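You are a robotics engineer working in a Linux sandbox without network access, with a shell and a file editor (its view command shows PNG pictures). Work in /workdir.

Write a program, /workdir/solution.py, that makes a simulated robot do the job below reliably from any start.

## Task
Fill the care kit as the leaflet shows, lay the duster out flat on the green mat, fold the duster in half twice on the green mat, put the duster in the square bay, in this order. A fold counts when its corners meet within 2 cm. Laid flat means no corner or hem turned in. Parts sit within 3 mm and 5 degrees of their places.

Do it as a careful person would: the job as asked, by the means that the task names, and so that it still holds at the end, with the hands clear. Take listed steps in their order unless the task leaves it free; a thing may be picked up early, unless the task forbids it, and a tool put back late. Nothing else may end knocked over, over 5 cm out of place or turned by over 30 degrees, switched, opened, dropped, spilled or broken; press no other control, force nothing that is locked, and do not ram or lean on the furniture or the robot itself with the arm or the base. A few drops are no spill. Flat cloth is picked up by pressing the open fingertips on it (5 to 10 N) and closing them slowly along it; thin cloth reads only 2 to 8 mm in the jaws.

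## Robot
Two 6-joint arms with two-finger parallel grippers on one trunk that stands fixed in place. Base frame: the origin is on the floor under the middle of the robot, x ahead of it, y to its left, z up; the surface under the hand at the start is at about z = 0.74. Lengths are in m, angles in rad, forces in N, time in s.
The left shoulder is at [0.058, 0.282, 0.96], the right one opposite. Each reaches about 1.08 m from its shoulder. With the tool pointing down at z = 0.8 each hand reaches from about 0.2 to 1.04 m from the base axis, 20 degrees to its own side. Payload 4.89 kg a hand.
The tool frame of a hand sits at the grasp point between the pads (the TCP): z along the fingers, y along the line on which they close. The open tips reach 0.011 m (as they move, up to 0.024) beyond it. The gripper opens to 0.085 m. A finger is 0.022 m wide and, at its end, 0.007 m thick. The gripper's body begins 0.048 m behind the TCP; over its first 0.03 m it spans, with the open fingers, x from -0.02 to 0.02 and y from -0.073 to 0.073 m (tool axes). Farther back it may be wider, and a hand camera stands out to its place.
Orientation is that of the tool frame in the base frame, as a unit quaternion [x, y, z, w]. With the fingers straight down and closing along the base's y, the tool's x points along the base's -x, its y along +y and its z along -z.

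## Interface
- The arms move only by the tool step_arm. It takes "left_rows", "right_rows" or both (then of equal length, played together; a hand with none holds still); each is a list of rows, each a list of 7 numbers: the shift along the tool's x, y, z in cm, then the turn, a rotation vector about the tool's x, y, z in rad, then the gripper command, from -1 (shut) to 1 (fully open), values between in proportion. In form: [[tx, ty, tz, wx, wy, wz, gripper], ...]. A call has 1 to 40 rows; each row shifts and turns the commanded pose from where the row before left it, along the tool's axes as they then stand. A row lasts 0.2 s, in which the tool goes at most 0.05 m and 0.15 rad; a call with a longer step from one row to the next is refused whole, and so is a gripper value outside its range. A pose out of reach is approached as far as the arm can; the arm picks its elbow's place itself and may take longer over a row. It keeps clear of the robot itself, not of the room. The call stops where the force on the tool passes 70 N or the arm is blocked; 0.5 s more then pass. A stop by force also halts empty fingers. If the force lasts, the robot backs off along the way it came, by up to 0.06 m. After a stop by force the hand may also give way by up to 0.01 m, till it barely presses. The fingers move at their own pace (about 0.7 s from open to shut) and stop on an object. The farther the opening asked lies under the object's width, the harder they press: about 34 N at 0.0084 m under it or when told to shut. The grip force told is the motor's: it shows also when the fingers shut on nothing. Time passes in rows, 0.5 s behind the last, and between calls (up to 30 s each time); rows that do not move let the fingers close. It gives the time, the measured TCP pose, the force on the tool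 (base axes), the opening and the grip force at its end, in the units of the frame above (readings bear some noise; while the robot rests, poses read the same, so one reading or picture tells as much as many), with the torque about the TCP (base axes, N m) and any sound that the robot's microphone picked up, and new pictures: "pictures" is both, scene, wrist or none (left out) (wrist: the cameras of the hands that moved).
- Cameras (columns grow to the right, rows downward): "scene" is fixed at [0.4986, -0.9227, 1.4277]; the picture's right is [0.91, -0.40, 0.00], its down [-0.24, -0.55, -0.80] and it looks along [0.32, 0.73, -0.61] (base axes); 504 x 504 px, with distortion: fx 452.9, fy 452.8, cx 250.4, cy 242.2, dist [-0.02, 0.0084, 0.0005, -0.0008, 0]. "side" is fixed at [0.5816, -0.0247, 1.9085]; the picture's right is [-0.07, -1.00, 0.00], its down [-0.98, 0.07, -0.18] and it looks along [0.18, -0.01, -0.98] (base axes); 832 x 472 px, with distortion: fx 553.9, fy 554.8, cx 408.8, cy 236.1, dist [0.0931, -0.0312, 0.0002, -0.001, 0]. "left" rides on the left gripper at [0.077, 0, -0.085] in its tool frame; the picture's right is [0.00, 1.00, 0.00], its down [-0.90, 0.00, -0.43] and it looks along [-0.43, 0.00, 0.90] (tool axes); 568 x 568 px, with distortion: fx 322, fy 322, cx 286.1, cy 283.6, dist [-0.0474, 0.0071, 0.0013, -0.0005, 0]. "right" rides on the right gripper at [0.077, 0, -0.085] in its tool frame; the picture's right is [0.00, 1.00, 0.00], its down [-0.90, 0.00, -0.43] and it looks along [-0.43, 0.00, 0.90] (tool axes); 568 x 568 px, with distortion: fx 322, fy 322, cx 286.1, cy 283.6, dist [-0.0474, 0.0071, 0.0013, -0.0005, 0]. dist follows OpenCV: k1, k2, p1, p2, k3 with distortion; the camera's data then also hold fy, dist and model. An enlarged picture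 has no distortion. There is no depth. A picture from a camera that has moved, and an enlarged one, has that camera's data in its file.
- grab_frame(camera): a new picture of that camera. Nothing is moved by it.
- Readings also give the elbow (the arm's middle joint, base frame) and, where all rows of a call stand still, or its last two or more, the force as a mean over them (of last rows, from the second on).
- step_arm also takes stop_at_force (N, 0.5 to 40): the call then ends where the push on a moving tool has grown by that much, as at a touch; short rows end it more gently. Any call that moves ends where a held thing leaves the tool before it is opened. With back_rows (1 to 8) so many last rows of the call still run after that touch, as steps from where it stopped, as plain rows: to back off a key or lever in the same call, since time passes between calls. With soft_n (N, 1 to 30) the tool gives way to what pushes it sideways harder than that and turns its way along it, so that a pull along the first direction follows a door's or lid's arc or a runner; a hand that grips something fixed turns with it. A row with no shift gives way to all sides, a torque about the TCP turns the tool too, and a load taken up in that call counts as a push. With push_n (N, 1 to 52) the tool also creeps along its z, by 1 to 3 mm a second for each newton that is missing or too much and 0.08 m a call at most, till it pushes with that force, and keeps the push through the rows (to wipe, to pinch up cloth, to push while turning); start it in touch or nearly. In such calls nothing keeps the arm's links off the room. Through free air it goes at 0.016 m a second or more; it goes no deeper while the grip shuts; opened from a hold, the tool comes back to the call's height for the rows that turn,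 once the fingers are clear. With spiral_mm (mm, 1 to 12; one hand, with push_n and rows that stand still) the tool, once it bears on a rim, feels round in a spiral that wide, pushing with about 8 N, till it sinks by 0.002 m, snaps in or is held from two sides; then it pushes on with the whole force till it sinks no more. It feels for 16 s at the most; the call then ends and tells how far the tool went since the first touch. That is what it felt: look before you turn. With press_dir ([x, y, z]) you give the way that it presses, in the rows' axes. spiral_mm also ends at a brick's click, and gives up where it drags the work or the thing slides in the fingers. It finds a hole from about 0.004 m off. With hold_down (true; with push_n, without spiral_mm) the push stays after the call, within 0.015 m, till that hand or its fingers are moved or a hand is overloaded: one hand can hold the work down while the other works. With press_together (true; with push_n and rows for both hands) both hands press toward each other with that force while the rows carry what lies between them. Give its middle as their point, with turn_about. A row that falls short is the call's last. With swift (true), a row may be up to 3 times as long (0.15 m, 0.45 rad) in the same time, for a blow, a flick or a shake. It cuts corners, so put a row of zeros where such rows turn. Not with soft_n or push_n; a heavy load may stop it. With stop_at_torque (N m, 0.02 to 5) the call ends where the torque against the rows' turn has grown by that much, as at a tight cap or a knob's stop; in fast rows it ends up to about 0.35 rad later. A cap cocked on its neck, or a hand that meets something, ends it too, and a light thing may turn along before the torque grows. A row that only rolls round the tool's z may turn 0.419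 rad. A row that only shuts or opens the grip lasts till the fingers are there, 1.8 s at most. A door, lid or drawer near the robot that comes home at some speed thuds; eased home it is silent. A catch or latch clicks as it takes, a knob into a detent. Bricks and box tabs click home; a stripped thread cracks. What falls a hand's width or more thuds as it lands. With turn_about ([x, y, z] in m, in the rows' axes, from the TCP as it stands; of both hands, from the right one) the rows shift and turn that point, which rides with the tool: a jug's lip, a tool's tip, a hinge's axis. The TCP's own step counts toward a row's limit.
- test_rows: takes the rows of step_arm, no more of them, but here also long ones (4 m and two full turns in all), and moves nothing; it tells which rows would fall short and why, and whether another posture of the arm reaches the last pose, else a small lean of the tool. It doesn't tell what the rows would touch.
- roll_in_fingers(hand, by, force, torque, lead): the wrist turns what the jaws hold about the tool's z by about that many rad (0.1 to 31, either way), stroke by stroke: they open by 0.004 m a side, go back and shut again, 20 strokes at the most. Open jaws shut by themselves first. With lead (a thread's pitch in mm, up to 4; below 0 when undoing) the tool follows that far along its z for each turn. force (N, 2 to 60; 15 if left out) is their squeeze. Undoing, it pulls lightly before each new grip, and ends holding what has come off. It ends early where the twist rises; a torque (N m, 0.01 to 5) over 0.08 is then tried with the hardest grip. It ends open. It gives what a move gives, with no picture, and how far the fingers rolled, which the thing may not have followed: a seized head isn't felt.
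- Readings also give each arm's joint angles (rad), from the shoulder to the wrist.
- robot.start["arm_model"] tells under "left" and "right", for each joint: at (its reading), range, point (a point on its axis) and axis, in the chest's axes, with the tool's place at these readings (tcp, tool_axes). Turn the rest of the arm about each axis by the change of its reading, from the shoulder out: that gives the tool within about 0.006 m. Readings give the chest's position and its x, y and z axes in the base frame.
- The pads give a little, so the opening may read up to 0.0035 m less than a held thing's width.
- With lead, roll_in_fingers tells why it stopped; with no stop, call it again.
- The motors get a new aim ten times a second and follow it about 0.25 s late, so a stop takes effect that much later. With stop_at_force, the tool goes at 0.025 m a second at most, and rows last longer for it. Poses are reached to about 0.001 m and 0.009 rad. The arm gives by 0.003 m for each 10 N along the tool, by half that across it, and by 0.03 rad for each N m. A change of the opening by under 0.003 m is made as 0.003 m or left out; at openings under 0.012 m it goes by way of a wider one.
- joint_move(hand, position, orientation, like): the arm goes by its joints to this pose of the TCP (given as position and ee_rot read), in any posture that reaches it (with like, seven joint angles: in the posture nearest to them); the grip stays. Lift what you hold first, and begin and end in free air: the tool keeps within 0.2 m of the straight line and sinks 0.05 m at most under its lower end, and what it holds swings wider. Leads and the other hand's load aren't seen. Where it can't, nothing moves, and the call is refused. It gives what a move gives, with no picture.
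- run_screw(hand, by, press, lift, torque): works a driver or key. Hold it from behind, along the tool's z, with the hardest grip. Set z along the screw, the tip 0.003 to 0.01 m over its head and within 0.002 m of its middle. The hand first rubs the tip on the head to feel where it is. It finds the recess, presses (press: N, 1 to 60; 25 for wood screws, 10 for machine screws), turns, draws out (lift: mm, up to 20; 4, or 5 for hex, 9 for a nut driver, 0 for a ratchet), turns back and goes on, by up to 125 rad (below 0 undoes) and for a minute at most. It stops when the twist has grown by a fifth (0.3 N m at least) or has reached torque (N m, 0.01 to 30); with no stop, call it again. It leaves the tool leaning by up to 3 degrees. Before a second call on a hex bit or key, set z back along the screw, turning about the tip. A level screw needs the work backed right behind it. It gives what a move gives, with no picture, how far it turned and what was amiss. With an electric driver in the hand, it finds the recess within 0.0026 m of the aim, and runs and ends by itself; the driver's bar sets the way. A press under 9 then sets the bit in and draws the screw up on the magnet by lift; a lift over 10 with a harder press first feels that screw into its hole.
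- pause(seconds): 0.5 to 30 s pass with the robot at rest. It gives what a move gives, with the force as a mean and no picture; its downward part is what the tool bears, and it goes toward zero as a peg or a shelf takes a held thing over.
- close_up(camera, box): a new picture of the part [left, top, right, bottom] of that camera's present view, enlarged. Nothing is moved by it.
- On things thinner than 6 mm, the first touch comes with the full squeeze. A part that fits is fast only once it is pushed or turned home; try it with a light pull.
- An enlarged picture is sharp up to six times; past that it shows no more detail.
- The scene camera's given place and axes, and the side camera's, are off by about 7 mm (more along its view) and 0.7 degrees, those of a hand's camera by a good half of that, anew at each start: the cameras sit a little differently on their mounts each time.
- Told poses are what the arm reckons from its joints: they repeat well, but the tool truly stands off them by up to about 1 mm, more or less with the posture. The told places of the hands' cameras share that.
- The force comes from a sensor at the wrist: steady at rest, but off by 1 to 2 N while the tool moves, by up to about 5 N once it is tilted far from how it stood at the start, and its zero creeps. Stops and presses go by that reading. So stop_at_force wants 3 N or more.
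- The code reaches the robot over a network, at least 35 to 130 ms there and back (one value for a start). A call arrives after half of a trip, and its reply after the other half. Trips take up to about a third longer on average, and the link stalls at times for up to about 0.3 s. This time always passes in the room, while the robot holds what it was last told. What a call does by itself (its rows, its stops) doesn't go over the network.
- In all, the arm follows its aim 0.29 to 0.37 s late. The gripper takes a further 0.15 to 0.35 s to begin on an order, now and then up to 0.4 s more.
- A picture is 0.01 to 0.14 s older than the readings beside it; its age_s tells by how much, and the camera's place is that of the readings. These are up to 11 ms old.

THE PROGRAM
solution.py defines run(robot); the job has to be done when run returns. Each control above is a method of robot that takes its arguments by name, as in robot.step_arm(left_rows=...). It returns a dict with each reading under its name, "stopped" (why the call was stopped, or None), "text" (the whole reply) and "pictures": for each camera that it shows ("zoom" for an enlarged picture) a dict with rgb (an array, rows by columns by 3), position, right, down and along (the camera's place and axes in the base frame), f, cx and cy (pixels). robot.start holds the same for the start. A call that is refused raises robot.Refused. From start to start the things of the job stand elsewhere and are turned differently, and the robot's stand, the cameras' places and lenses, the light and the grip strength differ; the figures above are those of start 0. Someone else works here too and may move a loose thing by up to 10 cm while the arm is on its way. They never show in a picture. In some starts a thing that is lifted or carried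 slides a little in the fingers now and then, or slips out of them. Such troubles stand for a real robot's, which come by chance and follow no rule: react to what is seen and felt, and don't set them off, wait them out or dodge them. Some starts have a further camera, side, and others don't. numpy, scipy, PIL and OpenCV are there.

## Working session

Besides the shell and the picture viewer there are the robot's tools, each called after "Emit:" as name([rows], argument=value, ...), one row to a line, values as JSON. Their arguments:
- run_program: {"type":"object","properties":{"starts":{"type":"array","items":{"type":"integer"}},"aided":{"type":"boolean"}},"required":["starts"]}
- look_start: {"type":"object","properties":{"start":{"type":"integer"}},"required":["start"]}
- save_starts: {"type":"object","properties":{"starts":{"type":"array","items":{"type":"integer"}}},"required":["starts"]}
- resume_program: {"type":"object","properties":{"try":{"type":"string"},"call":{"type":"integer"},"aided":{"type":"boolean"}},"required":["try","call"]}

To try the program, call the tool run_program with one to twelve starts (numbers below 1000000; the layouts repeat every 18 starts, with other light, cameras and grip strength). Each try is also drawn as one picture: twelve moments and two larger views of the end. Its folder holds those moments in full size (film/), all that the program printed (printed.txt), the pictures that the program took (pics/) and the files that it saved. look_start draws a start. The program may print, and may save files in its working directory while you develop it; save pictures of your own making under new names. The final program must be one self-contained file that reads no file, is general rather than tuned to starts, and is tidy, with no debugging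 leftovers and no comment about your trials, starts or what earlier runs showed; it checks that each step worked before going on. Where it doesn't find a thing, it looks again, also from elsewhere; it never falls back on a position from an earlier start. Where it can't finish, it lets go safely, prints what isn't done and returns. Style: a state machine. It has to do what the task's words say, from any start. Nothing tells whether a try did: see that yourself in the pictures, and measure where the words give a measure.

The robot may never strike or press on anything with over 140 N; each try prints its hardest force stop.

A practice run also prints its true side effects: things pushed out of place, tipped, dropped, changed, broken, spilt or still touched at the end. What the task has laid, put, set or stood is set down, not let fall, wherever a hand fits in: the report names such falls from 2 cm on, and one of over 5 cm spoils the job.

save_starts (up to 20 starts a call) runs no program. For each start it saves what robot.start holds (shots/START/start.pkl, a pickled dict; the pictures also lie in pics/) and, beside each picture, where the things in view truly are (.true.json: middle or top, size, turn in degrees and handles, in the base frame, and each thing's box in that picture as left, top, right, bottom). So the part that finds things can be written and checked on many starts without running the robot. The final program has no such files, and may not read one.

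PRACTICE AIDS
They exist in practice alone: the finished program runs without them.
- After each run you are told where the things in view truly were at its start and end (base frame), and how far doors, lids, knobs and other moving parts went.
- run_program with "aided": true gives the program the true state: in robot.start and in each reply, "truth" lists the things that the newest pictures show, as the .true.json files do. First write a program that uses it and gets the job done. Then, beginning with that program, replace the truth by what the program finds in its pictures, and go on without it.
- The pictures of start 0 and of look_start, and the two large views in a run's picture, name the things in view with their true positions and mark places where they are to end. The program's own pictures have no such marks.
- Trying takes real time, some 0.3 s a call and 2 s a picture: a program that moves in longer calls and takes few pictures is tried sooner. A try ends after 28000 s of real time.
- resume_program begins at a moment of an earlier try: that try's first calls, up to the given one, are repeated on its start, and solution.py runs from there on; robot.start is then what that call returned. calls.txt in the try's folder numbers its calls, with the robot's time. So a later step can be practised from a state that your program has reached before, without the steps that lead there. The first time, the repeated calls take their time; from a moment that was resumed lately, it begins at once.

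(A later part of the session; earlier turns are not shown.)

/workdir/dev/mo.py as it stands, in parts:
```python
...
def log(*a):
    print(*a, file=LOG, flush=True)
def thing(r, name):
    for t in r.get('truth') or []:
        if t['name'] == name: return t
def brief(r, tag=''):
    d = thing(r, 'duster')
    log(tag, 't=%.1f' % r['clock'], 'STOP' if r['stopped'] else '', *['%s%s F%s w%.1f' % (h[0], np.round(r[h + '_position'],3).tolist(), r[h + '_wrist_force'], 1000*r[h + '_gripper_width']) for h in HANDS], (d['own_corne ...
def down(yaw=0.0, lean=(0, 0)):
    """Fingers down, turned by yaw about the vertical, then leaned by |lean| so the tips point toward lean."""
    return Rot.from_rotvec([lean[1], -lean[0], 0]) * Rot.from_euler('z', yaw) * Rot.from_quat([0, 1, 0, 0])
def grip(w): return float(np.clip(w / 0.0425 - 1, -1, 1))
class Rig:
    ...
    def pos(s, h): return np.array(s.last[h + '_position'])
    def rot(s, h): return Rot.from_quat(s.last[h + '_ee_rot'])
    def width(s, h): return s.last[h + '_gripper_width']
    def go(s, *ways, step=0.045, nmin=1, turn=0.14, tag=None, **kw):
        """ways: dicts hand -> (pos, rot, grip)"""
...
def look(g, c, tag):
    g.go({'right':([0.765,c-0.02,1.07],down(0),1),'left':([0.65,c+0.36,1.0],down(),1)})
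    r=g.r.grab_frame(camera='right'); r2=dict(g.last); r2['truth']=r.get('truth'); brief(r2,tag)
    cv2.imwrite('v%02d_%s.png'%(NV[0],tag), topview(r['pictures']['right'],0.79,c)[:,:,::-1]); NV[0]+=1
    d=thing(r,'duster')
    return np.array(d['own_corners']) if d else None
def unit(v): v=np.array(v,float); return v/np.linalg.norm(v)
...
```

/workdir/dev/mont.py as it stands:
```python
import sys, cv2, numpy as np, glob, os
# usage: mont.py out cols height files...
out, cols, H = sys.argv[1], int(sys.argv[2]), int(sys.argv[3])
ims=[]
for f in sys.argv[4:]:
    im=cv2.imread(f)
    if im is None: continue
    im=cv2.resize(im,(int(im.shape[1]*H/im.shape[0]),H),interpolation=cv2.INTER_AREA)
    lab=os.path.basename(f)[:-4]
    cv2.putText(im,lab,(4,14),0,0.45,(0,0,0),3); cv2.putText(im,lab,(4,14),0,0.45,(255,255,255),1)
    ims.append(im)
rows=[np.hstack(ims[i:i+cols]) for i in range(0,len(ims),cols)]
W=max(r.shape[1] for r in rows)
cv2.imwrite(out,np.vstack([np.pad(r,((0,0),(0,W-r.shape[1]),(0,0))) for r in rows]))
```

```bash
cd /workdir; python3 - <<'EOF'
import re,glob,numpy as np
for d in sorted(glob.glob('runs/010_*')):
    L=[l for l in open(d+'/log.txt') if 'yaw' in l]
    out=[]
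    for i in range(0,len(L),3):
        v=np.array([[float(x) for x in re.findall(r'-?\d+\.\d*(?:e-?\d+)?',l)][1:] for l in L[i:i+3]])
        tq=v[:,6]+0.011*v[:,4]; p=np.polyfit(v[:,1],tq,1)
        out.append('%s z%.4f k%.0f r0 %+.4f'%(L[i][0],v[0,0],p[0],-p[1]/p[0]))
    print(d[9:],' | '.join(out))
EOF
head -3 runs/010_start0/log.txt
python3 - <<'EOF'
import pickle,cv2,numpy as np
def tile(keys,starts,out,H=330):
    rows=[]
    for s in starts:
        D=pickle.load(open(f'/workdir/runs/010_start{s}/data.pkl','rb'))
        rows.append(np.hstack([cv2.resize(D[k]['pic']['rgb'][:,:,::-1],(H,H),interpolation=cv2.INTER_AREA) for k in keys]))
    cv2.imwrite(out,np.vstack(rows))
tile(['wax tin','horsehair brush','balm bottle','edge slicker','survey1'],[3,7,11,12],'/workdir/dev/m.png')
tile(['r0','r1','r2','tray0','tray1'],[8,12],'/workdir/dev/m2.png')
EOF
```

```text
start0 r z0.7502 k55 r0 -0.0003 | r z0.7502 k42 r0 +0.0053 | r z0.7501 k52 r0 -0.0039 | l z0.7509 k107 r0 -0.0004 | l z0.7509 k8 r0 -0.0391 | l z0.7508 k211 r0 -0.0000
start11 r z0.7512 k121 r0 -0.0014 | r z0.7510 k40 r0 +0.0063 | r z0.7508 k-1 r0 -0.1432 | l z0.7506 k22 r0 +0.0084 | l z0.7503 k47 r0 -0.0079 | l z0.7508 k36 r0 -0.0020
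start12 r z0.7510 k43 r0 -0.0046 | r z0.7513 k-220 r0 +0.0003 | r z0.7511 k40 r0 -0.0012 | l z0.7510 k103 r0 +0.0010 | l z0.7513 k36 r0 -0.0032 | l z0.7512 k168 r0 -0.0004
start17 r z0.7508 k46 r0 -0.0035 | r z0.7506 k151 r0 +0.0011 | r z0.7507 k47 r0 -0.0079 | l z0.7504 k110 r0 +0.0022 | l z0.7505 k29 r0 -0.0055 | l z0.7507 k36 r0 +0.0059
start3 r z0.7503 k120 r0 -0.0024 | r z0.7505 k32 r0 +0.0100 | r z0.7505 k12 r0 -0.0049 | l z0.7500 k186 r0 +0.0028 | l z0.7498 k40 r0 -0.0058 | l z0.7500 k63 r0 +0.0062
start4 r z0.7506 k-4 r0 +0.0020 | r z0.7508 k56 r0 +0.0033 | r z0.7506 k28 r0 -0.0031 | l z0.7508 k20 r0 +0.0181 | l z0.7509 k31 r0 -0.0044 | l z0.7508 k89 r0 +0.0023
start7 r z0.7512 k53 r0 -0.0029 | r z0.7511 k46 r0 +0.0083 | r z0.7512 k26 r0 +0.0061 | l z0.7510 k105 r0 +0.0018 | l z0.7508 k-13 r0 +0.0028 | l z0.7512 k29 r0 +0.0060
start8 r z0.7506 k118 r0 -0.0036 | r z0.7504 k77 r0 +0.0039 | r z0.7505 k67 r0 -0.0026 | l z0.7516 k57 r0 +0.0009 | l z0.7517 k14 r0 +0.0062 | l z0.7516 k30 r0 +0.0044
right yaw 0.0 [ 0.7502 -0.     -0.002 ] [  4.86   1.01 -17.51   0.03   0.06   0.  ]
right yaw 0.0 [ 0.7502 -0.002   0.    ] [ 3.80e+00  1.48e+00 -1.48e+01 -1.20e-01  3.00e-02  1.00e-02]
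right yaw 0.0 [ 0.7503  0.002  -0.002 ] [ 1.27e+00  7.30e-01 -1.44e+01  1.10e-01  4.00e-02  1.00e-02]<stdin>:7: RankWarning: Polyfit may be poorly conditioned
<stdin>:7: RankWarning: Polyfit may be poorly conditioned
```

View /workdir/dev/m.png

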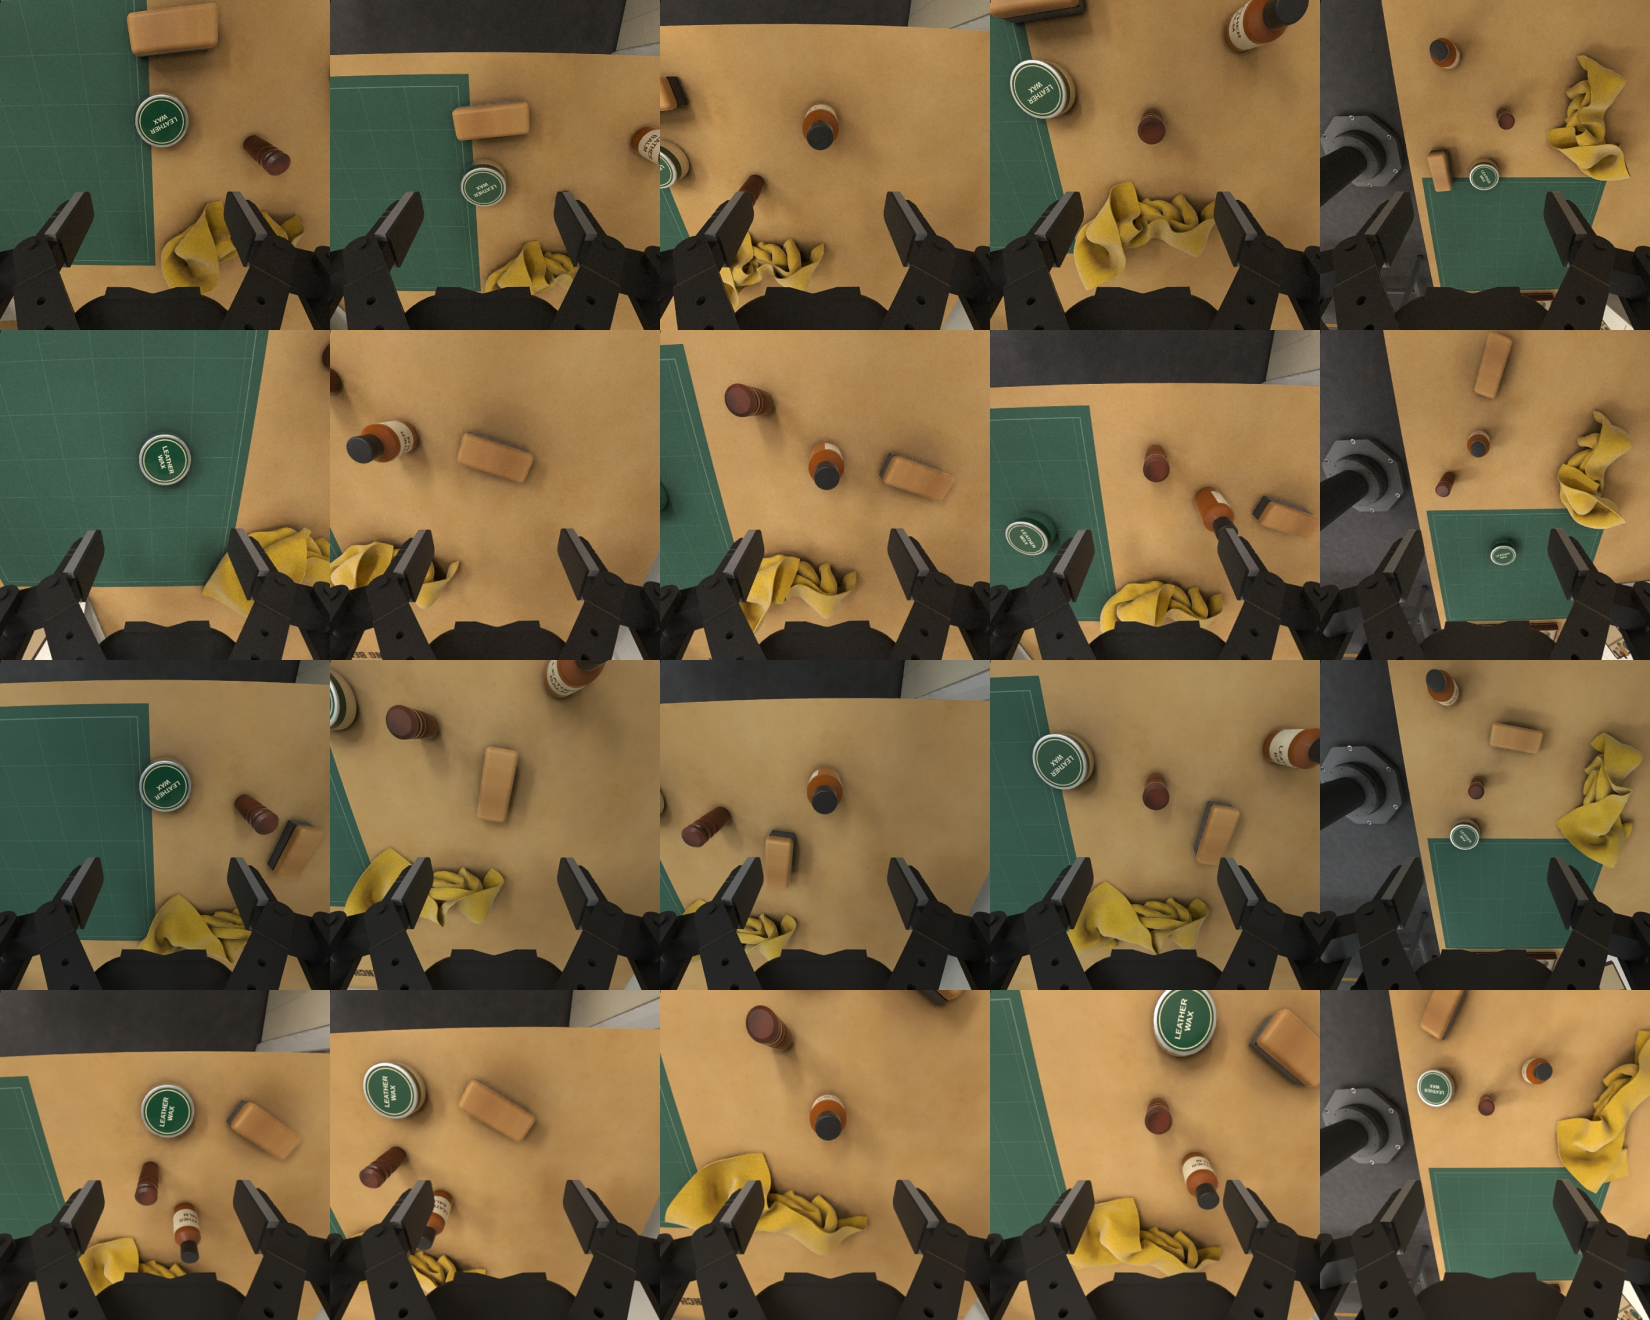

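View /workdir/dev/m2.png

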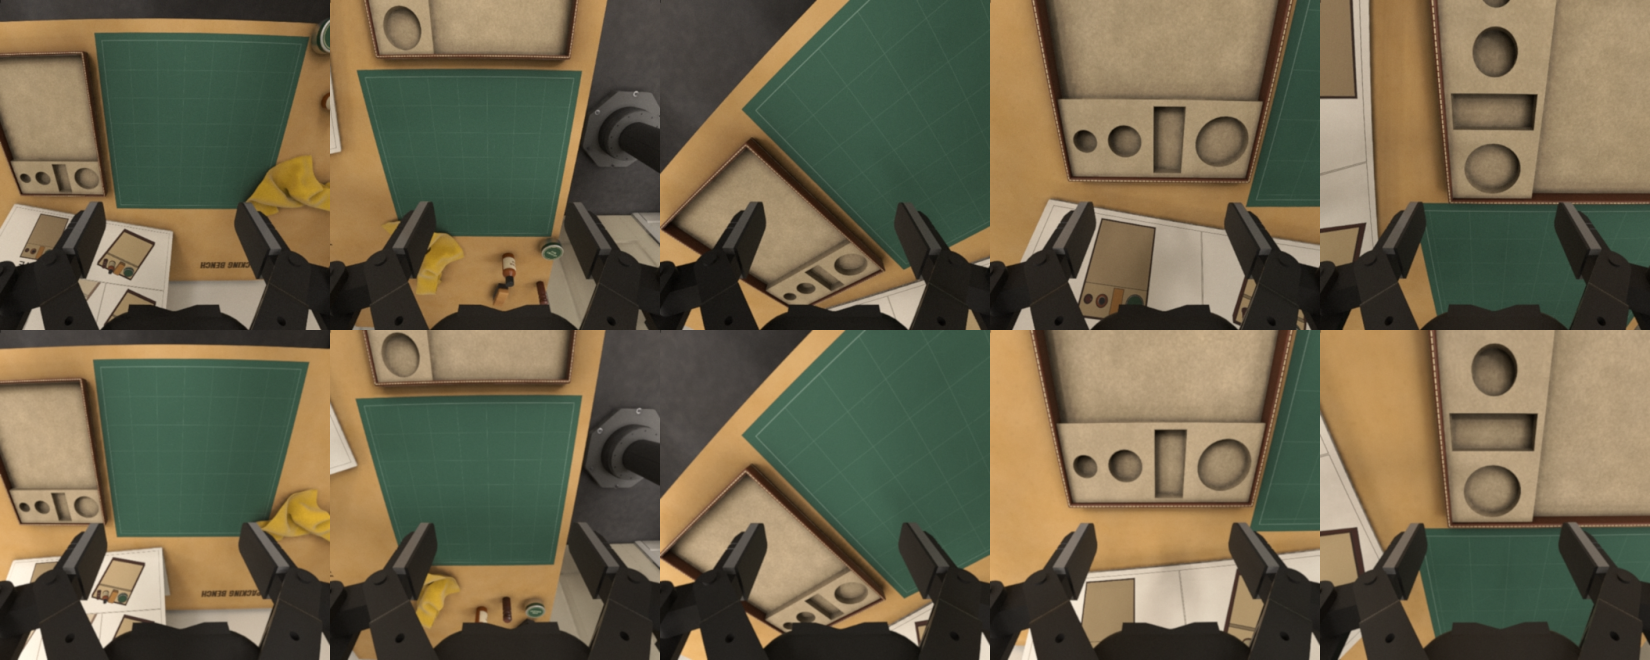

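```bash
cd /workdir && cat >> dev/mo.py <<'EOF'
def wrench(g,h):
    R=g.rot(h).inv(); F=R.apply(g.last[h+'_wrist_force']); T=R.apply(g.last[h+'_ft_torque'])
    return T[0]+0.023*F[1]
def pinch2(g,T,op=0.03,push=10,n=4,hover=0.80):
    """T: hand -> (xy of the tips, R)"""
    def at(h,z): return np.array([*T[h][0],0.74+z])-T[h][1].apply([0,0,0.0235])
    def low(h): return 0.011*abs(T[h][1].as_matrix()[2,0])
    g.go({h:(at(h,hover-0.765),T[h][1],grip(op)) for h in T},{h:(at(h,0.008+low(h)),) for h in T})
    g.go({h:(at(h,0.0035+low(h)),T[h][1]) for h in T})
    z={h:wrench(g,h) for h in T}
    kw=dict(push_n=push)
    h0=list(T)[0]
    if low(h0)>0.001: kw['press_dir']=T[h0][1].inv().apply([0,0,-1]).tolist()
    g.go({**{h:() for h in T},'n':2},**kw)
    for i in range(2):
        tq={h:wrench(g,h)-z[h] for h in T}; log('  tq',{h:round(v,2) for h,v in tq.items()})
        if max(map(abs,tq.values()))<0.09: break
        g.go({h:(None,g.rot(h)*Rot.from_euler('x',tq[h]/14)) for h in T},{**{h:() for h in T},'n':2},**kw)
    g.go({**{h:(None,None,-1) for h in T},'n':n,'ramp':True},{**{h:() for h in T},'n':1},tag='pinch',**kw)
    return all(g.width(h)>0.0008 for h in T)
EOF
cat > solution.py <<'EOF'
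import sys; sys.path.insert(0,'/workdir/dev')
from mo import *
def run(robot):
    g = Rig(robot); c=-0.01
    k=np.array(thing(robot.start,'duster')['own_corners'])
    ins=0.022
    pl=k[1,:2]+ins*unit([-1,-1]); pr=k[2,:2]+ins*unit([-1,1])
    g.go({'right':([*pr,0.9],down(-0.785,(0,0))),'left':([*pl,0.9],down(0.785,(0,0)))})
    if not pinch2(g,{'left':(pl,down(0.785)),'right':(pr,down(-0.785))}): return
    yl,yr=c+0.125,c-0.125
    g.go({'right':([0.8,yr,0.92],),'left':([0.8,yl,0.92],)},{'right':([0.66,yr,1.06],),'left':([0.66,yl,1.06],)},tag='lift',step=0.03)
    g.go({'right':([0.66,yr-0.03,1.06],),'left':([0.66,yl+0.03,1.06],)},step=0.004,stop_at_force=3,tag='stretch')
    yl,yr=g.pos('left')[1]-0.002,g.pos('right')[1]+0.002
    g.go({'right':([0.63,yr,1.03],),'left':([0.63,yl,1.03],)},{'right':([0.89,yr,0.785],),'left':([0.89,yl,0.785],)},{'right':([0.915,yr,0.768],),'left':([0.915,yl,0.768],)},step=0.02,tag='lay',pictures='wrist')
    g.go({'right':(),'left':(),'n':2},push_n=6,tag='press')
    g.go({'right':(None,None,grip(0.035)),'left':(None,None,grip(0.035)),'n':2,'ramp':True},push_n=6,tag='open')
    g.go({'right':([0.915,yr,0.83],),'left':([0.915,yl,0.83],)},step=0.02)
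    look(g,c,'second')
EOF
```

```text
(no output)
```

Emit:
resume_program(try="006_start1", call=20, aided=true)

```text
start 1: the program ran to its end; ended at 74 s after 7 calls; force stops 0; side effects: care cloth is still touched; picture: runs/011_start1/film.png
truly, at the start (base frame, m): wax tin middle [0.648, 0.208, 0.753], turned 125.0 degrees; horsehair brush middle [0.775, 0.412, 0.756], turned -111.0 degrees; balm bottle middle [0.661, 0.297, 0.779], turned -122.0 degrees; edge slicker middle [0.644, 0.377, 0.771], turned 76.0 degrees; duster middle [0.904, 0.266, 0.764], its own corners [[0.924, 0.386, 0.745], [0.893, 0.266, 0.741], [0.989, 0.158, 0.741], [0.868, 0.337, 0.78]], 20% lying open; green mat top [0.79, -0.01, 0.74], turned -90.0 degrees; square bay top [0.738, -0.32, 0.745], turned -90.0 degrees; care kit tray middle [0.78, -0.32, 0.751], turned -90.0 degrees; door lever middle [0.389, 0.772, 1.021], turned to -0.0 degrees (shut 0.0, open 40.0)
truly, at the end (base frame, m): wax tin middle [0.648, 0.208, 0.753], turned 125.0 degrees; horsehair brush middle [0.775, 0.412, 0.756], turned -111.0 degrees; balm bottle middle [0.661, 0.297, 0.779], turned -122.0 degrees; edge slicker middle [0.644, 0.377, 0.771], turned 76.0 degrees; duster middle [0.77, -0.017, 0.744], its own corners [[0.633, 0.137, 0.751], [0.913, 0.113, 0.741], [0.905, -0.175, 0.752], [0.629, -0.14, 0.741]], 85% lying open; green mat top [0.79, -0.01, 0.74], turned -90.0 degrees; square bay top [0.738, -0.32, 0.745], turned -90.0 degrees; care kit tray middle [0.78, -0.32, 0.751], turned -90.0 degrees; care kit leaflet middle [1.107, -0.387, 0.873], turned -81.0 degrees
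truly, parts that move: door lever turns from 0 (shut) to 40 (open) degrees: -0 at the start, -0 to -0 on the way, -0 at the end
```

```bash
cd /workdir; d=$(ls -d runs/* | tail -1); cat $d/log.txt; python3 dev/mont.py dev/m.png 5 400 $(ls $d/pics/*.png | tail -3 | head -2) $d/v*.png; tail -1 $d/calls.txt
```

```text
  tq {'left': np.float64(-0.23), 'right': np.float64(0.03)}
  tq {'left': np.float64(0.03), 'right': np.float64(0.09)}
pinch t=73.8  l[0.893, 0.1, 0.765] F[-1.6, -0.8, 11.0] w0.0 r[0.89, -0.16, 0.765] F[0.9, 3.1, 9.4] w2.0 ([[0.633, 0.137, 0.751], [0.913, 0.113, 0.741], [0.905, -0.175, 0.752], [0.629, -0.14, 0.741]], 0.85, 0.763) real 59
27 73.8 s step_arm[ WARN:0@0.032] global loadsave.cpp:275 findDecoder imread_('runs/011_start1/v*.png'): can't open/read file: check file path/integrity
```

View /workdir/dev/m.png

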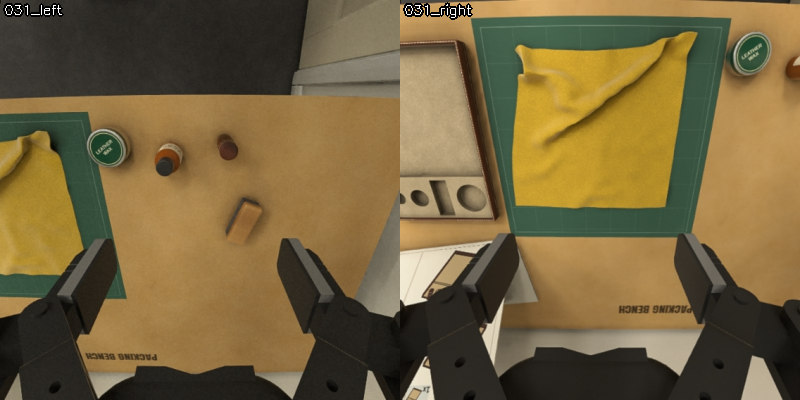

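```bash
mkdir -p /workdir/src && cd /workdir && cat > src/a_head.py <<'EOF'
"""Fills the leather care kit, then spreads, folds and packs the duster.

The job is a state machine (see Job.run). Every state looks before it acts, checks its own
result and names the state that follows. All places come from the hand cameras, which are
first calibrated on the edges of the green mat.
"""
import cv2
import numpy as np
from scipy import ndimage
from scipy.optimize import least_squares
from scipy.spatial.transform import Rotation as Rot

HANDS = ("left", "right")
SIDE = {"left": 1.0, "right": -1.0}
UP = np.array([0.0, 0.0, 1.0])

BENCH_Z = 0.74
MAT_SIDE = 0.38
DUSTER_SIDE = 0.30


# ---------------------------------------------------------------- geometry

def unit(v):
    v = np.asarray(v, float)
    return v / (np.linalg.norm(v, axis=-1, keepdims=True) + 1e-12)


def norm(v):
    return np.linalg.norm(v, axis=-1)


def heading(angle):
    return np.array([np.cos(angle), np.sin(angle)])


def bearing(v):
    return float(np.arctan2(v[1], v[0]))


def across(v):
    """The plane vector v turned a quarter turn to the left."""
    v = np.asarray(v, float)
    return np.stack([-v[..., 1], v[..., 0]], -1)


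def wrap(angle, period=2 * np.pi):
    return (angle + period / 2) % period - period / 2


def lifted(xy, height=0.0):
    """Plane points as space points, so high over the bench."""
    xy = np.asarray(xy, float)[..., :2]
    return np.concatenate([xy, np.full(xy.shape[:-1] + (1,), BENCH_Z + height)], -1)


def placed(local, pose):
    """Points given in a thing's own plane frame, for the thing at pose (x, y, yaw)."""
    local = np.asarray(local, float)
    ahead = heading(pose[2])
    return np.asarray(pose[:2]) + local[..., :1] * ahead + local[..., 1:2] * across(ahead)


def box_outline(half_x, half_y, count, trim=0.0):
    """Points on a centred rectangle, and their outward normals."""
    run = np.linspace(-1, 1, count)[:, None]
    points, normals = [], []
    for normal, out, along in (((1, 0), half_x, half_y), ((-1, 0), half_x, half_y),
                               ((0, 1), half_y, half_x), ((0, -1), half_y, half_x)):
        points.append(np.multiply(normal, out) + run * across(normal) * (along - trim))
        normals.append(np.tile(normal, (count, 1)))
    return np.concatenate(points), np.concatenate(normals).astype(float)


def ring(count):
    angles = np.arange(count) * 2 * np.pi / count
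    return np.stack([np.cos(angles), np.sin(angles)], -1)


def gap_to_segment(point, a, b):
    share = np.clip(np.sum((point - a) * (b - a), -1) / (np.sum((b - a) ** 2) + 1e-12), 0, 1)
    return norm(point - a - np.multiply.outer(share, b - a))


class Trouble(Exception):
    """A step cannot be done."""
EOF
cat > src/b_view.py <<'EOF'


# ---------------------------------------------------------------- pictures

class View:
    """A picture with its camera. mount corrects the told place: shift and turn, camera axes."""

    def __init__(self, picture, on_hand=True, mount=None):
        self.rgb = np.asarray(picture["rgb"], np.float32)
        self.told_place = np.asarray(picture["position"], float)
        self.told_axes = np.column_stack([picture[k] for k in ("right", "down", "along")])
        self.focal = np.array([picture["f"], picture.get("fy", picture["f"])], float)
        self.centre = np.array([picture["cx"], picture["cy"]], float)
        self.dist = np.asarray(picture.get("dist", np.zeros(5)), float)
        self.on_hand = on_hand
        self.set_mount(np.zeros(6) if mount is None else mount)

    def set_mount(self, mount):
        self.place = self.told_place + self.told_axes @ mount[:3]
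        self.axes = self.told_axes @ Rot.from_rotvec(mount[3:]).as_matrix()

    def _slopes(self, points):
        local = (np.asarray(points, float) - self.place) @ self.axes
        return local[..., :2] / np.maximum(local[..., 2:], 1e-3)

    def pixels(self, points):
        slopes = np.clip(self._slopes(points), -2, 2)
        x, y = slopes[..., 0], slopes[..., 1]
        k1, k2, p1, p2, k3 = self.dist
        r2 = x * x + y * y
        k = 1 + r2 * (k1 + r2 * (k2 + r2 * k3))
        bent = np.stack([x * k + 2 * p1 * x * y + p2 * (r2 + 2 * x * x),
                         y * k + p1 * (r2 + 2 * y * y) + 2 * p2 * x * y], -1)
        return bent * self.focal + self.centre

    def sees(self, points):
        """Which points lie in the picture and clear of the hand's own open fingers."""
        uv, slopes = self.pixels(points), self._slopes(points)
        rows, columns = self.rgb.shape[:2]
        seen = (uv > 1).all(-1) & (uv < (columns - 2, rows - 2)).all(-1)
        seen &= (np.abs(slopes) < 1.5).all(-1)
        if self.on_hand:
            seen &= (slopes[..., 1] < 0.11) | (np.abs(slopes[..., 0]) < 0.27) & (slopes[..., 1] < 0.55)
        return seen

    def at(self, uv, image=None):
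        """Interpolated picture values at these pixels."""
        image = self.rgb if image is None else image
        flat = np.asarray(uv, np.float32).reshape(-1, 2)
        padded = np.pad(flat, ((0, -len(flat) % 1024), (0, 0))).reshape(-1, 1024, 2)
        values = cv2.remap(image, padded, None, cv2.INTER_LINEAR, borderMode=cv2.BORDER_REPLICATE)
        return values.reshape(-1, *image.shape[2:])[:len(flat)].reshape(uv.shape[:-1] + image.shape[2:])

    def colours(self, points):
        return self.at(self.pixels(points))

    def onto(self, uv, z):
        """Where the rays through these pixels meet the level z."""
        slopes = cv2.undistortPoints(((uv - self.centre) / self.focal).reshape(-1, 1, 2),
                                     np.eye(3), self.dist).reshape(-1, 2)
        rays = np.column_stack([slopes, np.ones(len(slopes))]) @ self.axes.T
        return self.place[:2] + rays[:, :2] * ((z - self.place[2]) / rays[:, 2])[:, None]


class Plan:
    """A patch of the bench seen from straight above: rows run along x, columns along y."""

    def __init__(self, centre, half_x, half_y, cell):
        self.cell = cell
        self.origin = np.asarray(centre[:2], float) - (half_x, half_y)
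        shape = int(2 * half_x / cell) + 1, int(2 * half_y / cell) + 1
        self.xy = self.origin + cell * np.moveaxis(np.indices(shape), 0, -1)

    def draw(self, view, height=0.0):
        points = lifted(self.xy, height)
        return view.colours(points), view.sees(points)

    def cells(self, xy):
        index = np.rint((np.asarray(xy) - self.origin) / self.cell).astype(int)
        index = np.clip(index, 0, np.subtract(self.xy.shape[:2], 1))
        return index[..., 0], index[..., 1]

    def outline(self, mask):
        """The outer border of the mask's largest piece, anticlockwise as seen from above."""
        borders, _ = cv2.findContours(mask.astype(np.uint8), cv2.RETR_EXTERNAL, cv2.CHAIN_APPROX_NONE)
        border = self.origin + self.cell * max(borders, key=cv2.contourArea)[:, 0, ::-1]
        return border if cv2.contourArea(border.astype(np.float32), True) > 0 else border[::-1]


def tones(rgb):
    """Log colour: red over green, blue over green, and brightness."""
    logs = np.log(rgb + 4.0)
    return np.stack([logs[..., 0] - logs[..., 1], logs[..., 2] - logs[..., 1], logs[..., 1]], -1)


def is_green(rgb):
    tone = tones(rgb)
    return (tone[..., 0] < -0.22) & (tone[..., 1] < 0.12) & (rgb[..., 1] > 25)


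def is_wood(rgb):
    tone = tones(rgb)
    return ((tone[..., 0] > 0.1) & (tone[..., 0] < 0.48) & (tone[..., 1] < -0.28)
            & (tone[..., 1] > -0.85) & (rgb[..., 0] > 70))


def largest(mask):
    labels, count = ndimage.label(mask)
    if not count:
        return mask
    return labels == 1 + np.argmax(np.bincount(labels.ravel())[1:])


def disc(radius):
    return cv2.getStructuringElement(cv2.MORPH_ELLIPSE, (2 * radius + 1, 2 * radius + 1))


def morph(mask, operation, radius):
    return cv2.morphologyEx(mask.astype(np.uint8), operation, disc(radius)) > 0


def find_steps(view, points, normals, reach, strength):
    """Looks for an edge across each point, within reach along its normal.

    strength maps the colour change outward to a score. Gives the edge pixels and their scores.
    """
    centre = view.pixels(points)
    way = view.pixels(points + 0.001 * normals) - centre
    span = int(np.ceil(reach * 1000 * np.median(norm(way)) * 2)) + 4
    offsets = np.arange(-span, span + 1) / 2
    uv = centre[:, None] + unit(way)[:, None] * offsets[:, None]
    profile = view.at(uv[:, :, None] + unit(across(way))[:, None, None] * np.arange(-2, 3)[:, None]).mean(2)
    score = strength(ndimage.gaussian_filter1d(profile, 2.0, axis=1, order=1, mode="nearest"))
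    peak = 1 + np.argmax(score[:, 1:-1], axis=1)
    rows = np.arange(len(points))
    before, top, after = (score[rows, peak + k] for k in (-1, 0, 1))
    shift = np.clip(0.5 * (before - after) / np.minimum(before - 2 * top + after, -1e-6), -1, 1)
    edge = centre + unit(way) * (offsets[peak] + shift / 2)[:, None]
    return edge, np.where(view.sees(points) & (top >= before) & (top >= after), top, 0.0)


# ---------------------------------------------------------------- the mat

def spot_mat(views):
    """Rough pose of the green mat from any pictures, or None."""
    plan = Plan((0.8, 0.0), 0.45, 0.8, 0.005)
    votes = np.zeros(plan.xy.shape[:2], np.float32)
    for view in views:
        rgb, seen = plan.draw(view)
        votes += seen * (is_green(rgb) * 1.0 - is_wood(rgb))
    size = int(MAT_SIDE / plan.cell)
    best, pose = 0.25 * size * size, None
    for yaw in np.radians(np.arange(-44, 45, 2)):
        stencil = np.zeros((2 * size + 1, 2 * size + 1), np.float32)
        cv2.fillConvexPoly(stencil, cv2.boxPoints(((size, size), (size, size), -np.degrees(yaw))).round().astype(int), 1)
        score = cv2.filter2D(votes, -1, stencil * size * size / stencil.sum(), borderType=cv2.BORDER_CONSTANT)
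        if score.max() > best:
            best = score.max()
            pose = np.append(plan.xy[np.unravel_index(score.argmax(), score.shape)], yaw)
    return pose


def fit_mat(views, pose, mount=None):
    """Fits the mat's edges. Without a given mount, the camera's mount is fitted too.

    Gives (mat pose, mount), or None where too little of the edges is found.
    """
    local, local_normals = box_outline(MAT_SIDE / 2, MAT_SIDE / 2, 70, trim=0.004)
    free = mount is None
    state = np.concatenate([pose, [0.0], np.zeros(6) if free else mount])
    anchor = state[3:].copy()
    give = np.array([0.0005] + [0.004] * 3 + [0.008] * 3) * (1 if free else 1e-3)
    for reach in (0.025, 0.005, 0.003):
        found = []
        for view in views:
            view.set_mount(state[4:])
            points = lifted(placed(local, state[:3]))
            normals = np.pad(placed(local_normals, (0, 0, state[2])), ((0, 0), (0, 1)))
            edge, score = find_steps(view, points, normals, reach, lambda d: d[..., 0] - d[..., 2])
            on_bench = lifted(view.onto(edge, BENCH_Z))
            good = ((score > 2) & is_green(view.colours(on_bench - 0.004 * normals))
                    & is_wood(view.colours(on_bench + 0.004 * normals)))
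            if good.sum() > 10:
                found.append((view, edge[good], local_normals[good]))
        if not found or np.abs(np.concatenate([f[2] for f in found])).sum(0).min() < 20:
            return None

        def misses(s):
            out = [0.0005 * (s[3:] - anchor) / give]
            for view, edge, outward in found:
                view.set_mount(s[4:])
                offset = view.onto(edge, BENCH_Z) - s[:2]
                out.append(np.sum(offset * placed(outward, (0, 0, s[2])), -1) - MAT_SIDE / 2 - s[3])
            return np.concatenate(out)

        state = least_squares(misses, state, loss="soft_l1", f_scale=0.0005, x_scale=0.001, max_nfev=25).x
    if np.median(np.abs(misses(state))) > 0.001:
        return None
    return state[:3], state[4:]
EOF
cat > dev/lib.py <<'EOF'
import glob,os,pickle,json,time,sys
for _f in sorted(glob.glob('/workdir/src/[a-y]_*.py')): exec(compile(open(_f).read(),_f,'exec'))
np.set_printoptions(precision=4,suppress=True,linewidth=200)
def tile(ims,cols,out='/workdir/dev/m.png',H=None):
    ims=[np.clip(i,0,255).astype(np.uint8) for i in ims]
    if H: ims=[cv2.resize(i,(int(i.shape[1]*H/i.shape[0]),H),interpolation=cv2.INTER_AREA) for i in ims]
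    h=max(i.shape[0] for i in ims); ims=[np.pad(i,((0,h-i.shape[0]),(0,0),(0,0))) for i in ims]
    rows=[np.hstack(ims[i:i+cols]) for i in range(0,len(ims),cols)]
    W=max(r.shape[1] for r in rows)
    cv2.imwrite(out,np.vstack([np.pad(r,((0,0),(0,W-r.shape[1]),(0,0))) for r in rows])[:,:,::-1])
EOF
cat > dev/t_cal.py <<'EOF'
exec(open('/workdir/dev/lib.py').read())
for i in range(18):
    s=pickle.load(open(f'/workdir/shots/{i}/start.pkl','rb')); t=time.time()
    print(i,spot_mat([View(p,c in HANDS) for c,p in s['pictures'].items() if c!='side']),'%.2f'%(time.time()-t),end='; ')
print()
M={}
for d in sorted(glob.glob('/workdir/runs/010_*')):
    D=pickle.load(open(d+'/data.pkl','rb'))
    pose=spot_mat([View(p,c in HANDS) for c,p in D['start']['pictures'].items()])
    for h in 'rl':
        t=time.time(); r=fit_mat([View(D[h+k]['pic']) for k in '012'],pose)
        r2=fit_mat([View(D[h+k]['pic']) for k in '01'],pose)
        print(d[-7:],h,r[0],r[1]*1000,(r2[1]-r[1])*1000,'%.2f'%(time.time()-t)); M[d,h]=r
pickle.dump(M,open('/workdir/dev/mounts.pkl','wb'))
EOF
python3 dev/t_cal.py
```

```text
0 [ 0.795 -0.105  0.   ] 0.16; 1 [ 0.79  -0.005  0.   ] 0.15; 2 [ 0.79 -0.02  0.  ] 0.15; 3 [0.79 0.03 0.  ] 0.15; 4 [ 0.785 -0.115  0.   ] 0.15; 5 [ 0.79  -0.105  0.   ] 0.15; 6 [0.785 0.045 0.   ] 0.15; 7 [ 0.79 -0.02  0.  ] 0.14; 8 [ 0.79  -0.105  0.   ] 0.14; 9 [0.8   0.055 0.   ] 0.15; 10 [ 0.79  -0.115  0.   ] 0.15; 11 [ 0.795 -0.11   0.   ] 0.15; 12 [ 0.785 -0.06   0.   ] 0.15; 13 [ 0.8  -0.08  0.  ] 0.14; 14 [ 0.79 -0.01  0.  ] 0.15; 15 [ 0.79 -0.12  0.  ] 0.15; 16 [ 0.79 -0.11  0.  ] 0.15; 17 [0.78 0.09 0.  ] 0.16; 
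_start0 r [ 0.7911 -0.1112 -0.004 ] [-1.8478  2.4399 -4.5244  0.5738 -1.6715  2.5722] [-0.2723 -0.0844  0.0924 -0.0178  1.1368 -2.2608] 0.14
_start0 l [ 0.789  -0.1107 -0.0029] [ 2.765  -0.2279 -0.3001 -2.3739  4.4433  6.858 ] [ 0.0757 -0.4026  3.7968  0.0205  2.0123 -5.3999] 0.13
start11 r [ 0.7904 -0.1098  0.0021] [  2.5573   2.1318  -6.5907   3.4242  -0.0811 -16.2118] [ 0.9613  0.2006  0.8942 -0.0354 -5.5597 12.9801] 0.12
start11 l [ 0.7896 -0.1094  0.0011] [ 0.7802 -2.3301 -2.4532 -6.6882 -1.0624 -1.6437] [ 0.5183 -0.1635  2.5883  0.2644 -0.5401 -0.0912] 0.12
start12 r [ 0.7907 -0.0608  0.0011] [-4.0083  2.8542  1.5295 -2.7796  1.6247  2.9691] [-0.2441 -0.0798  0.2882 -0.0264  0.6669 -0.8144] 0.12
start12 l [ 0.791  -0.0604  0.0038] [-0.2764  5.3397 -4.8494  1.4605 -5.7348  0.7002] [ 0.0966 -0.4755  2.2026 -0.2852  0.9269 -2.4993] 0.12
start17 r [ 0.7889  0.0889 -0.0021] [ 0.8979  3.1228  0.7636 -2.6013 -1.1853 -0.3753] [-0.0302 -0.0087 -0.0687  0.      0.2529 -0.6456] 0.11
start17 l [ 0.7892  0.09   -0.0019] [ 1.2366  0.0427  4.7115 -1.0136 -0.274   9.1387] [-0.8163  0.3244 -0.3098  0.1458  3.7013 -7.6705] 0.12
_start3 r [ 0.7896  0.0403 -0.0035] [ 0.8644  0.4366 -6.275   7.6068 -9.6609  2.1103] [ 0.0656  0.0848 -0.9313  0.1671  1.4298 -5.2792] 0.13
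_start3 l [0.7899 0.0413 0.0049] [ 3.743   3.762  -1.044   1.7446 10.443  -3.9477] [ 0.8462 -0.2101  0.5114 -0.0233 -3.3052  6.1157] 0.12
_start4 r [ 0.7899 -0.1098  0.0002] [ -0.7205  -0.9419 -11.3266  -4.7586   6.0409   4.2097] [-0.3668 -0.2153  0.6734 -0.1392  0.9098 -1.2226] 0.12
_start4 l [ 0.7909 -0.11   -0.0025] [-0.1897  0.5799 -1.1588  1.7226  1.3523 -0.4524] [ 0.6542 -0.2301  1.3606 -0.0243 -1.0995  0.2334] 0.12
_start7 r [ 0.7904 -0.0093  0.0003] [ 2.4914 -0.5994  3.4988 -5.0293  8.4307  4.6731] [-0.31   -0.0758  0.0443  0.0097  1.2775 -2.4192] 0.13
_start7 l [ 0.7902 -0.0092 -0.0016] [ 0.3263 -2.5914 -5.9967 -0.4743  4.6275 10.8032] [-0.3482 -0.0698  1.3827 -0.0544  2.9279 -7.59  ] 0.12
_start8 r [ 0.7887 -0.1102  0.0018] [-2.6542 -3.4957 -1.0308 -5.0361  1.3561 -7.2693] [ 0.6434  0.1922  0.0893  0.1002 -3.0601  6.5684] 0.12
_start8 l [ 0.791  -0.1093  0.0021] [ 2.1581 -3.7655 -7.6218  3.4521  0.7682 -9.5653] [ 0.9838 -0.3552  0.5169 -0.1391 -3.7918  7.5562] 0.14
```

```bash
cd /workdir && cat > dev/t_tray.py <<'EOF'
exec(open('/workdir/dev/lib.py').read())
M=pickle.load(open('/workdir/dev/mounts.pkl','rb'))
res=[]
for d in sorted(glob.glob('/workdir/runs/010_*')):
    D=pickle.load(open(d+'/data.pkl','rb')); mat,mount=M[d,'r']; c=round(mat[1],2)-0.31
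    V=[View(D[k]['pic'],mount=mount) for k in ('tray0','tray1','tray2')]
    out=[]
    for y,r in ((0.064,0.029),(-0.040,0.0185),(-0.082,0.0135)):
        s=np.array([0.885,c+y,0.76,r])
        for reach in (0.006,0.003,0.002):
            E=[]
            for v in V:
                n=np.pad(ring(48),((0,0),(0,1))); e,sc=find_steps(v,s[:3]+s[3]*n,n,reach,lambda d:d.sum(-1)); E.append(e[sc>2])
            s=least_squares(lambda s:np.concatenate([norm(v.onto(e,s[2])-s[:2])-s[3] for v,e in zip(V,E) if len(e)]),s,loss='soft_l1',f_scale=0.0003,x_scale=0.001).x
        out+=list(s-[0.78,c,0.74,0])
    s=np.array([0.885,c+0.006,0.76,0.0395,0.0175])
    for reach in (0.006,0.003,0.002):
        E=[]
        for v in V:
            p,n=box_outline(s[3],s[4],15,0.003); e,sc=find_steps(v,np.c_[p+s[:2],np.full(len(p),s[2])],np.pad(n,((0,0),(0,1))),reach,lambda d:d.sum(-1)); E.append((e[sc>2],n[sc>2]))
        s=least_squares(lambda s:np.concatenate([((v.onto(e,s[2])-s[:2])*n).sum(1)-np.abs(n)@s[3:] for v,(e,n) in zip(V,E)]),s,loss='soft_l1',f_scale=0.0003,x_scale=0.001).x
    out+=list(s-[0.78,c,0.74,0,0]); res.append(out); print(np.round(np.array(out)*1000,1))
print(np.round(np.median(res,0)*1000,1))
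P=Plan((0.78,c),0.17,0.125,0.0005)
tile([P.draw(V[2],0.022)[0][::-1,::-1],P.draw(V[0],0.02)[0][::-1,::-1]],2)
for d in sorted(glob.glob('/workdir/runs/010_*')):
    D=pickle.load(open(d+'/data.pkl','rb')); mat,mount=M[d,'l']
    s=d[-7:]
    for n,h,r in (('horsehair brush',0.032,0.008),('balm bottle',0.078,0.004),('balm bottle',0.055,0.015),('edge slicker',0.062,0.006),('wax tin',0.026,0.018),('wax tin',0.026,0.0255)):
        v=View(D[n]['pic'],mount=mount); t=[t for t in D[n]['truth'] if t['name']==n][0]
        bench=np.median(tones(v.rgb[is_wood(v.rgb)]),0)
        s+=' '+n[-5:]+str(np.round(np.median(tones(v.colours(lifted(t['centre'][:2]+r*ring(16),h))),0)-bench,2))
    print(s,np.round(bench,2))
EOF
python3 dev/t_tray.py
```

```text
[103.6  65.1  17.4  28.1 103.3 -37.7  17.4  17.6 103.7 -80.   16.2  12.6 108.    8.2  18.4  41.2  15.7]
[102.8  65.4  18.   28.2 102.9 -37.8  18.4  17.7 102.6 -79.4  19.5  12.6 107.3   8.2  19.1  41.4  15.8]
[103.4  64.9  16.9  28.1 103.4 -38.2  17.4  17.5 103.2 -79.9  17.8  12.4 107.7   7.7  18.2  41.   15.6]
[101.9  65.1  16.5  28.2 101.7 -38.2  16.6  17.6 101.8 -80.4  16.3  12.5 106.2   7.9  17.5  41.2  15.7]
[102.4  66.8  16.3  28.  102.1 -35.8  15.9  17.6 102.7 -78.4  14.3  12.7 106.5  10.   17.   40.9  15.6]
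[102.5  66.1  18.2  28.5 102.4 -38.   18.4  17.9 101.8 -79.7  20.1  12.6 107.    8.5  19.3  41.8  15.9]
[103.7  67.1  16.7  28.3 103.8 -36.5  16.7  17.7 103.8 -78.7  16.6  12.6 108.4   9.8  17.3  41.7  15.8]
[102.2  66.1  16.2  28.1 102.3 -37.1  16.5  17.5 102.8 -79.2  15.9  12.5 106.9   9.   17.1  41.4  15.7]
[102.6  65.7  16.8  28.1 102.6 -37.8  17.   17.6 102.7 -79.6  16.5  12.6 107.2   8.3  17.8  41.3  15.7]
_start0 brush[ 0.08 -0.06 -0.06] ottle[-0.2   0.4  -1.11] ottle[ 0.27 -0.21 -0.64] icker[ 0.32  0.15 -1.01] x tin[-1.11  0.1  -0.7 ] x tin[-0.22  0.39  0.12] [ 0.22 -0.52  4.93]
start11 brush[ 0.08 -0.05 -0.05] ottle[-0.21  0.42 -1.1 ] ottle[ 0.31 -0.29 -0.62] icker[ 0.32  0.17 -0.96] x tin[-1.12  0.09 -0.68] x tin[-0.22  0.37  0.14] [ 0.21 -0.43  4.8 ]
start12 brush[ 0.09 -0.06 -0.16] ottle[-0.2   0.4  -1.09] ottle[ 0.35 -0.45 -0.76] icker[ 0.33  0.16 -0.94] x tin[-1.12  0.09 -0.61] x tin[-0.27  0.36  0.04] [ 0.26 -0.48  4.91]
start17 brush[ 0.09 -0.06 -0.17] ottle[-0.21  0.41 -1.14] ottle[ 0.3  -0.32 -0.71] icker[ 0.36  0.15 -1.04] x tin[-1.14  0.1  -0.69] x tin[-0.23  0.38  0.17] [ 0.27 -0.5   4.74]
_start3 brush[ 0.07 -0.04 -0.03] ottle[-0.2   0.39 -1.13] ottle[ 0.32 -0.32 -0.83] icker[ 0.33  0.14 -1.  ] x tin[-1.1   0.11 -0.61] x tin[-0.25  0.37  0.09] [ 0.27 -0.51  4.75]
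_start4 brush[ 0.08 -0.05 -0.07] ottle[-0.2   0.41 -1.13] ottle[ 0.31 -0.41 -0.77] icker[ 0.35  0.14 -0.97] x tin[-1.18  0.08 -0.7 ] x tin[-0.23  0.38  0.08] [ 0.22 -0.45  4.84]
_start7 brush[ 0.09 -0.05 -0.19] ottle[-0.19  0.4  -1.06] ottle[ 0.3  -0.29 -0.67] icker[ 0.3   0.17 -0.9 ] x tin[-1.12  0.1  -0.59] x tin[-0.24  0.39  0.21] [ 0.25 -0.46  4.93]
_start8 brush[ 0.08 -0.06 -0.07] ottle[-0.23  0.4  -1.11] ottle[ 0.28 -0.36 -0.68] icker[ 0.35  0.13 -0.94] x tin[-1.17  0.1  -0.69] x tin[-0.26  0.37  0.14] [ 0.26 -0.49  4.66]
```

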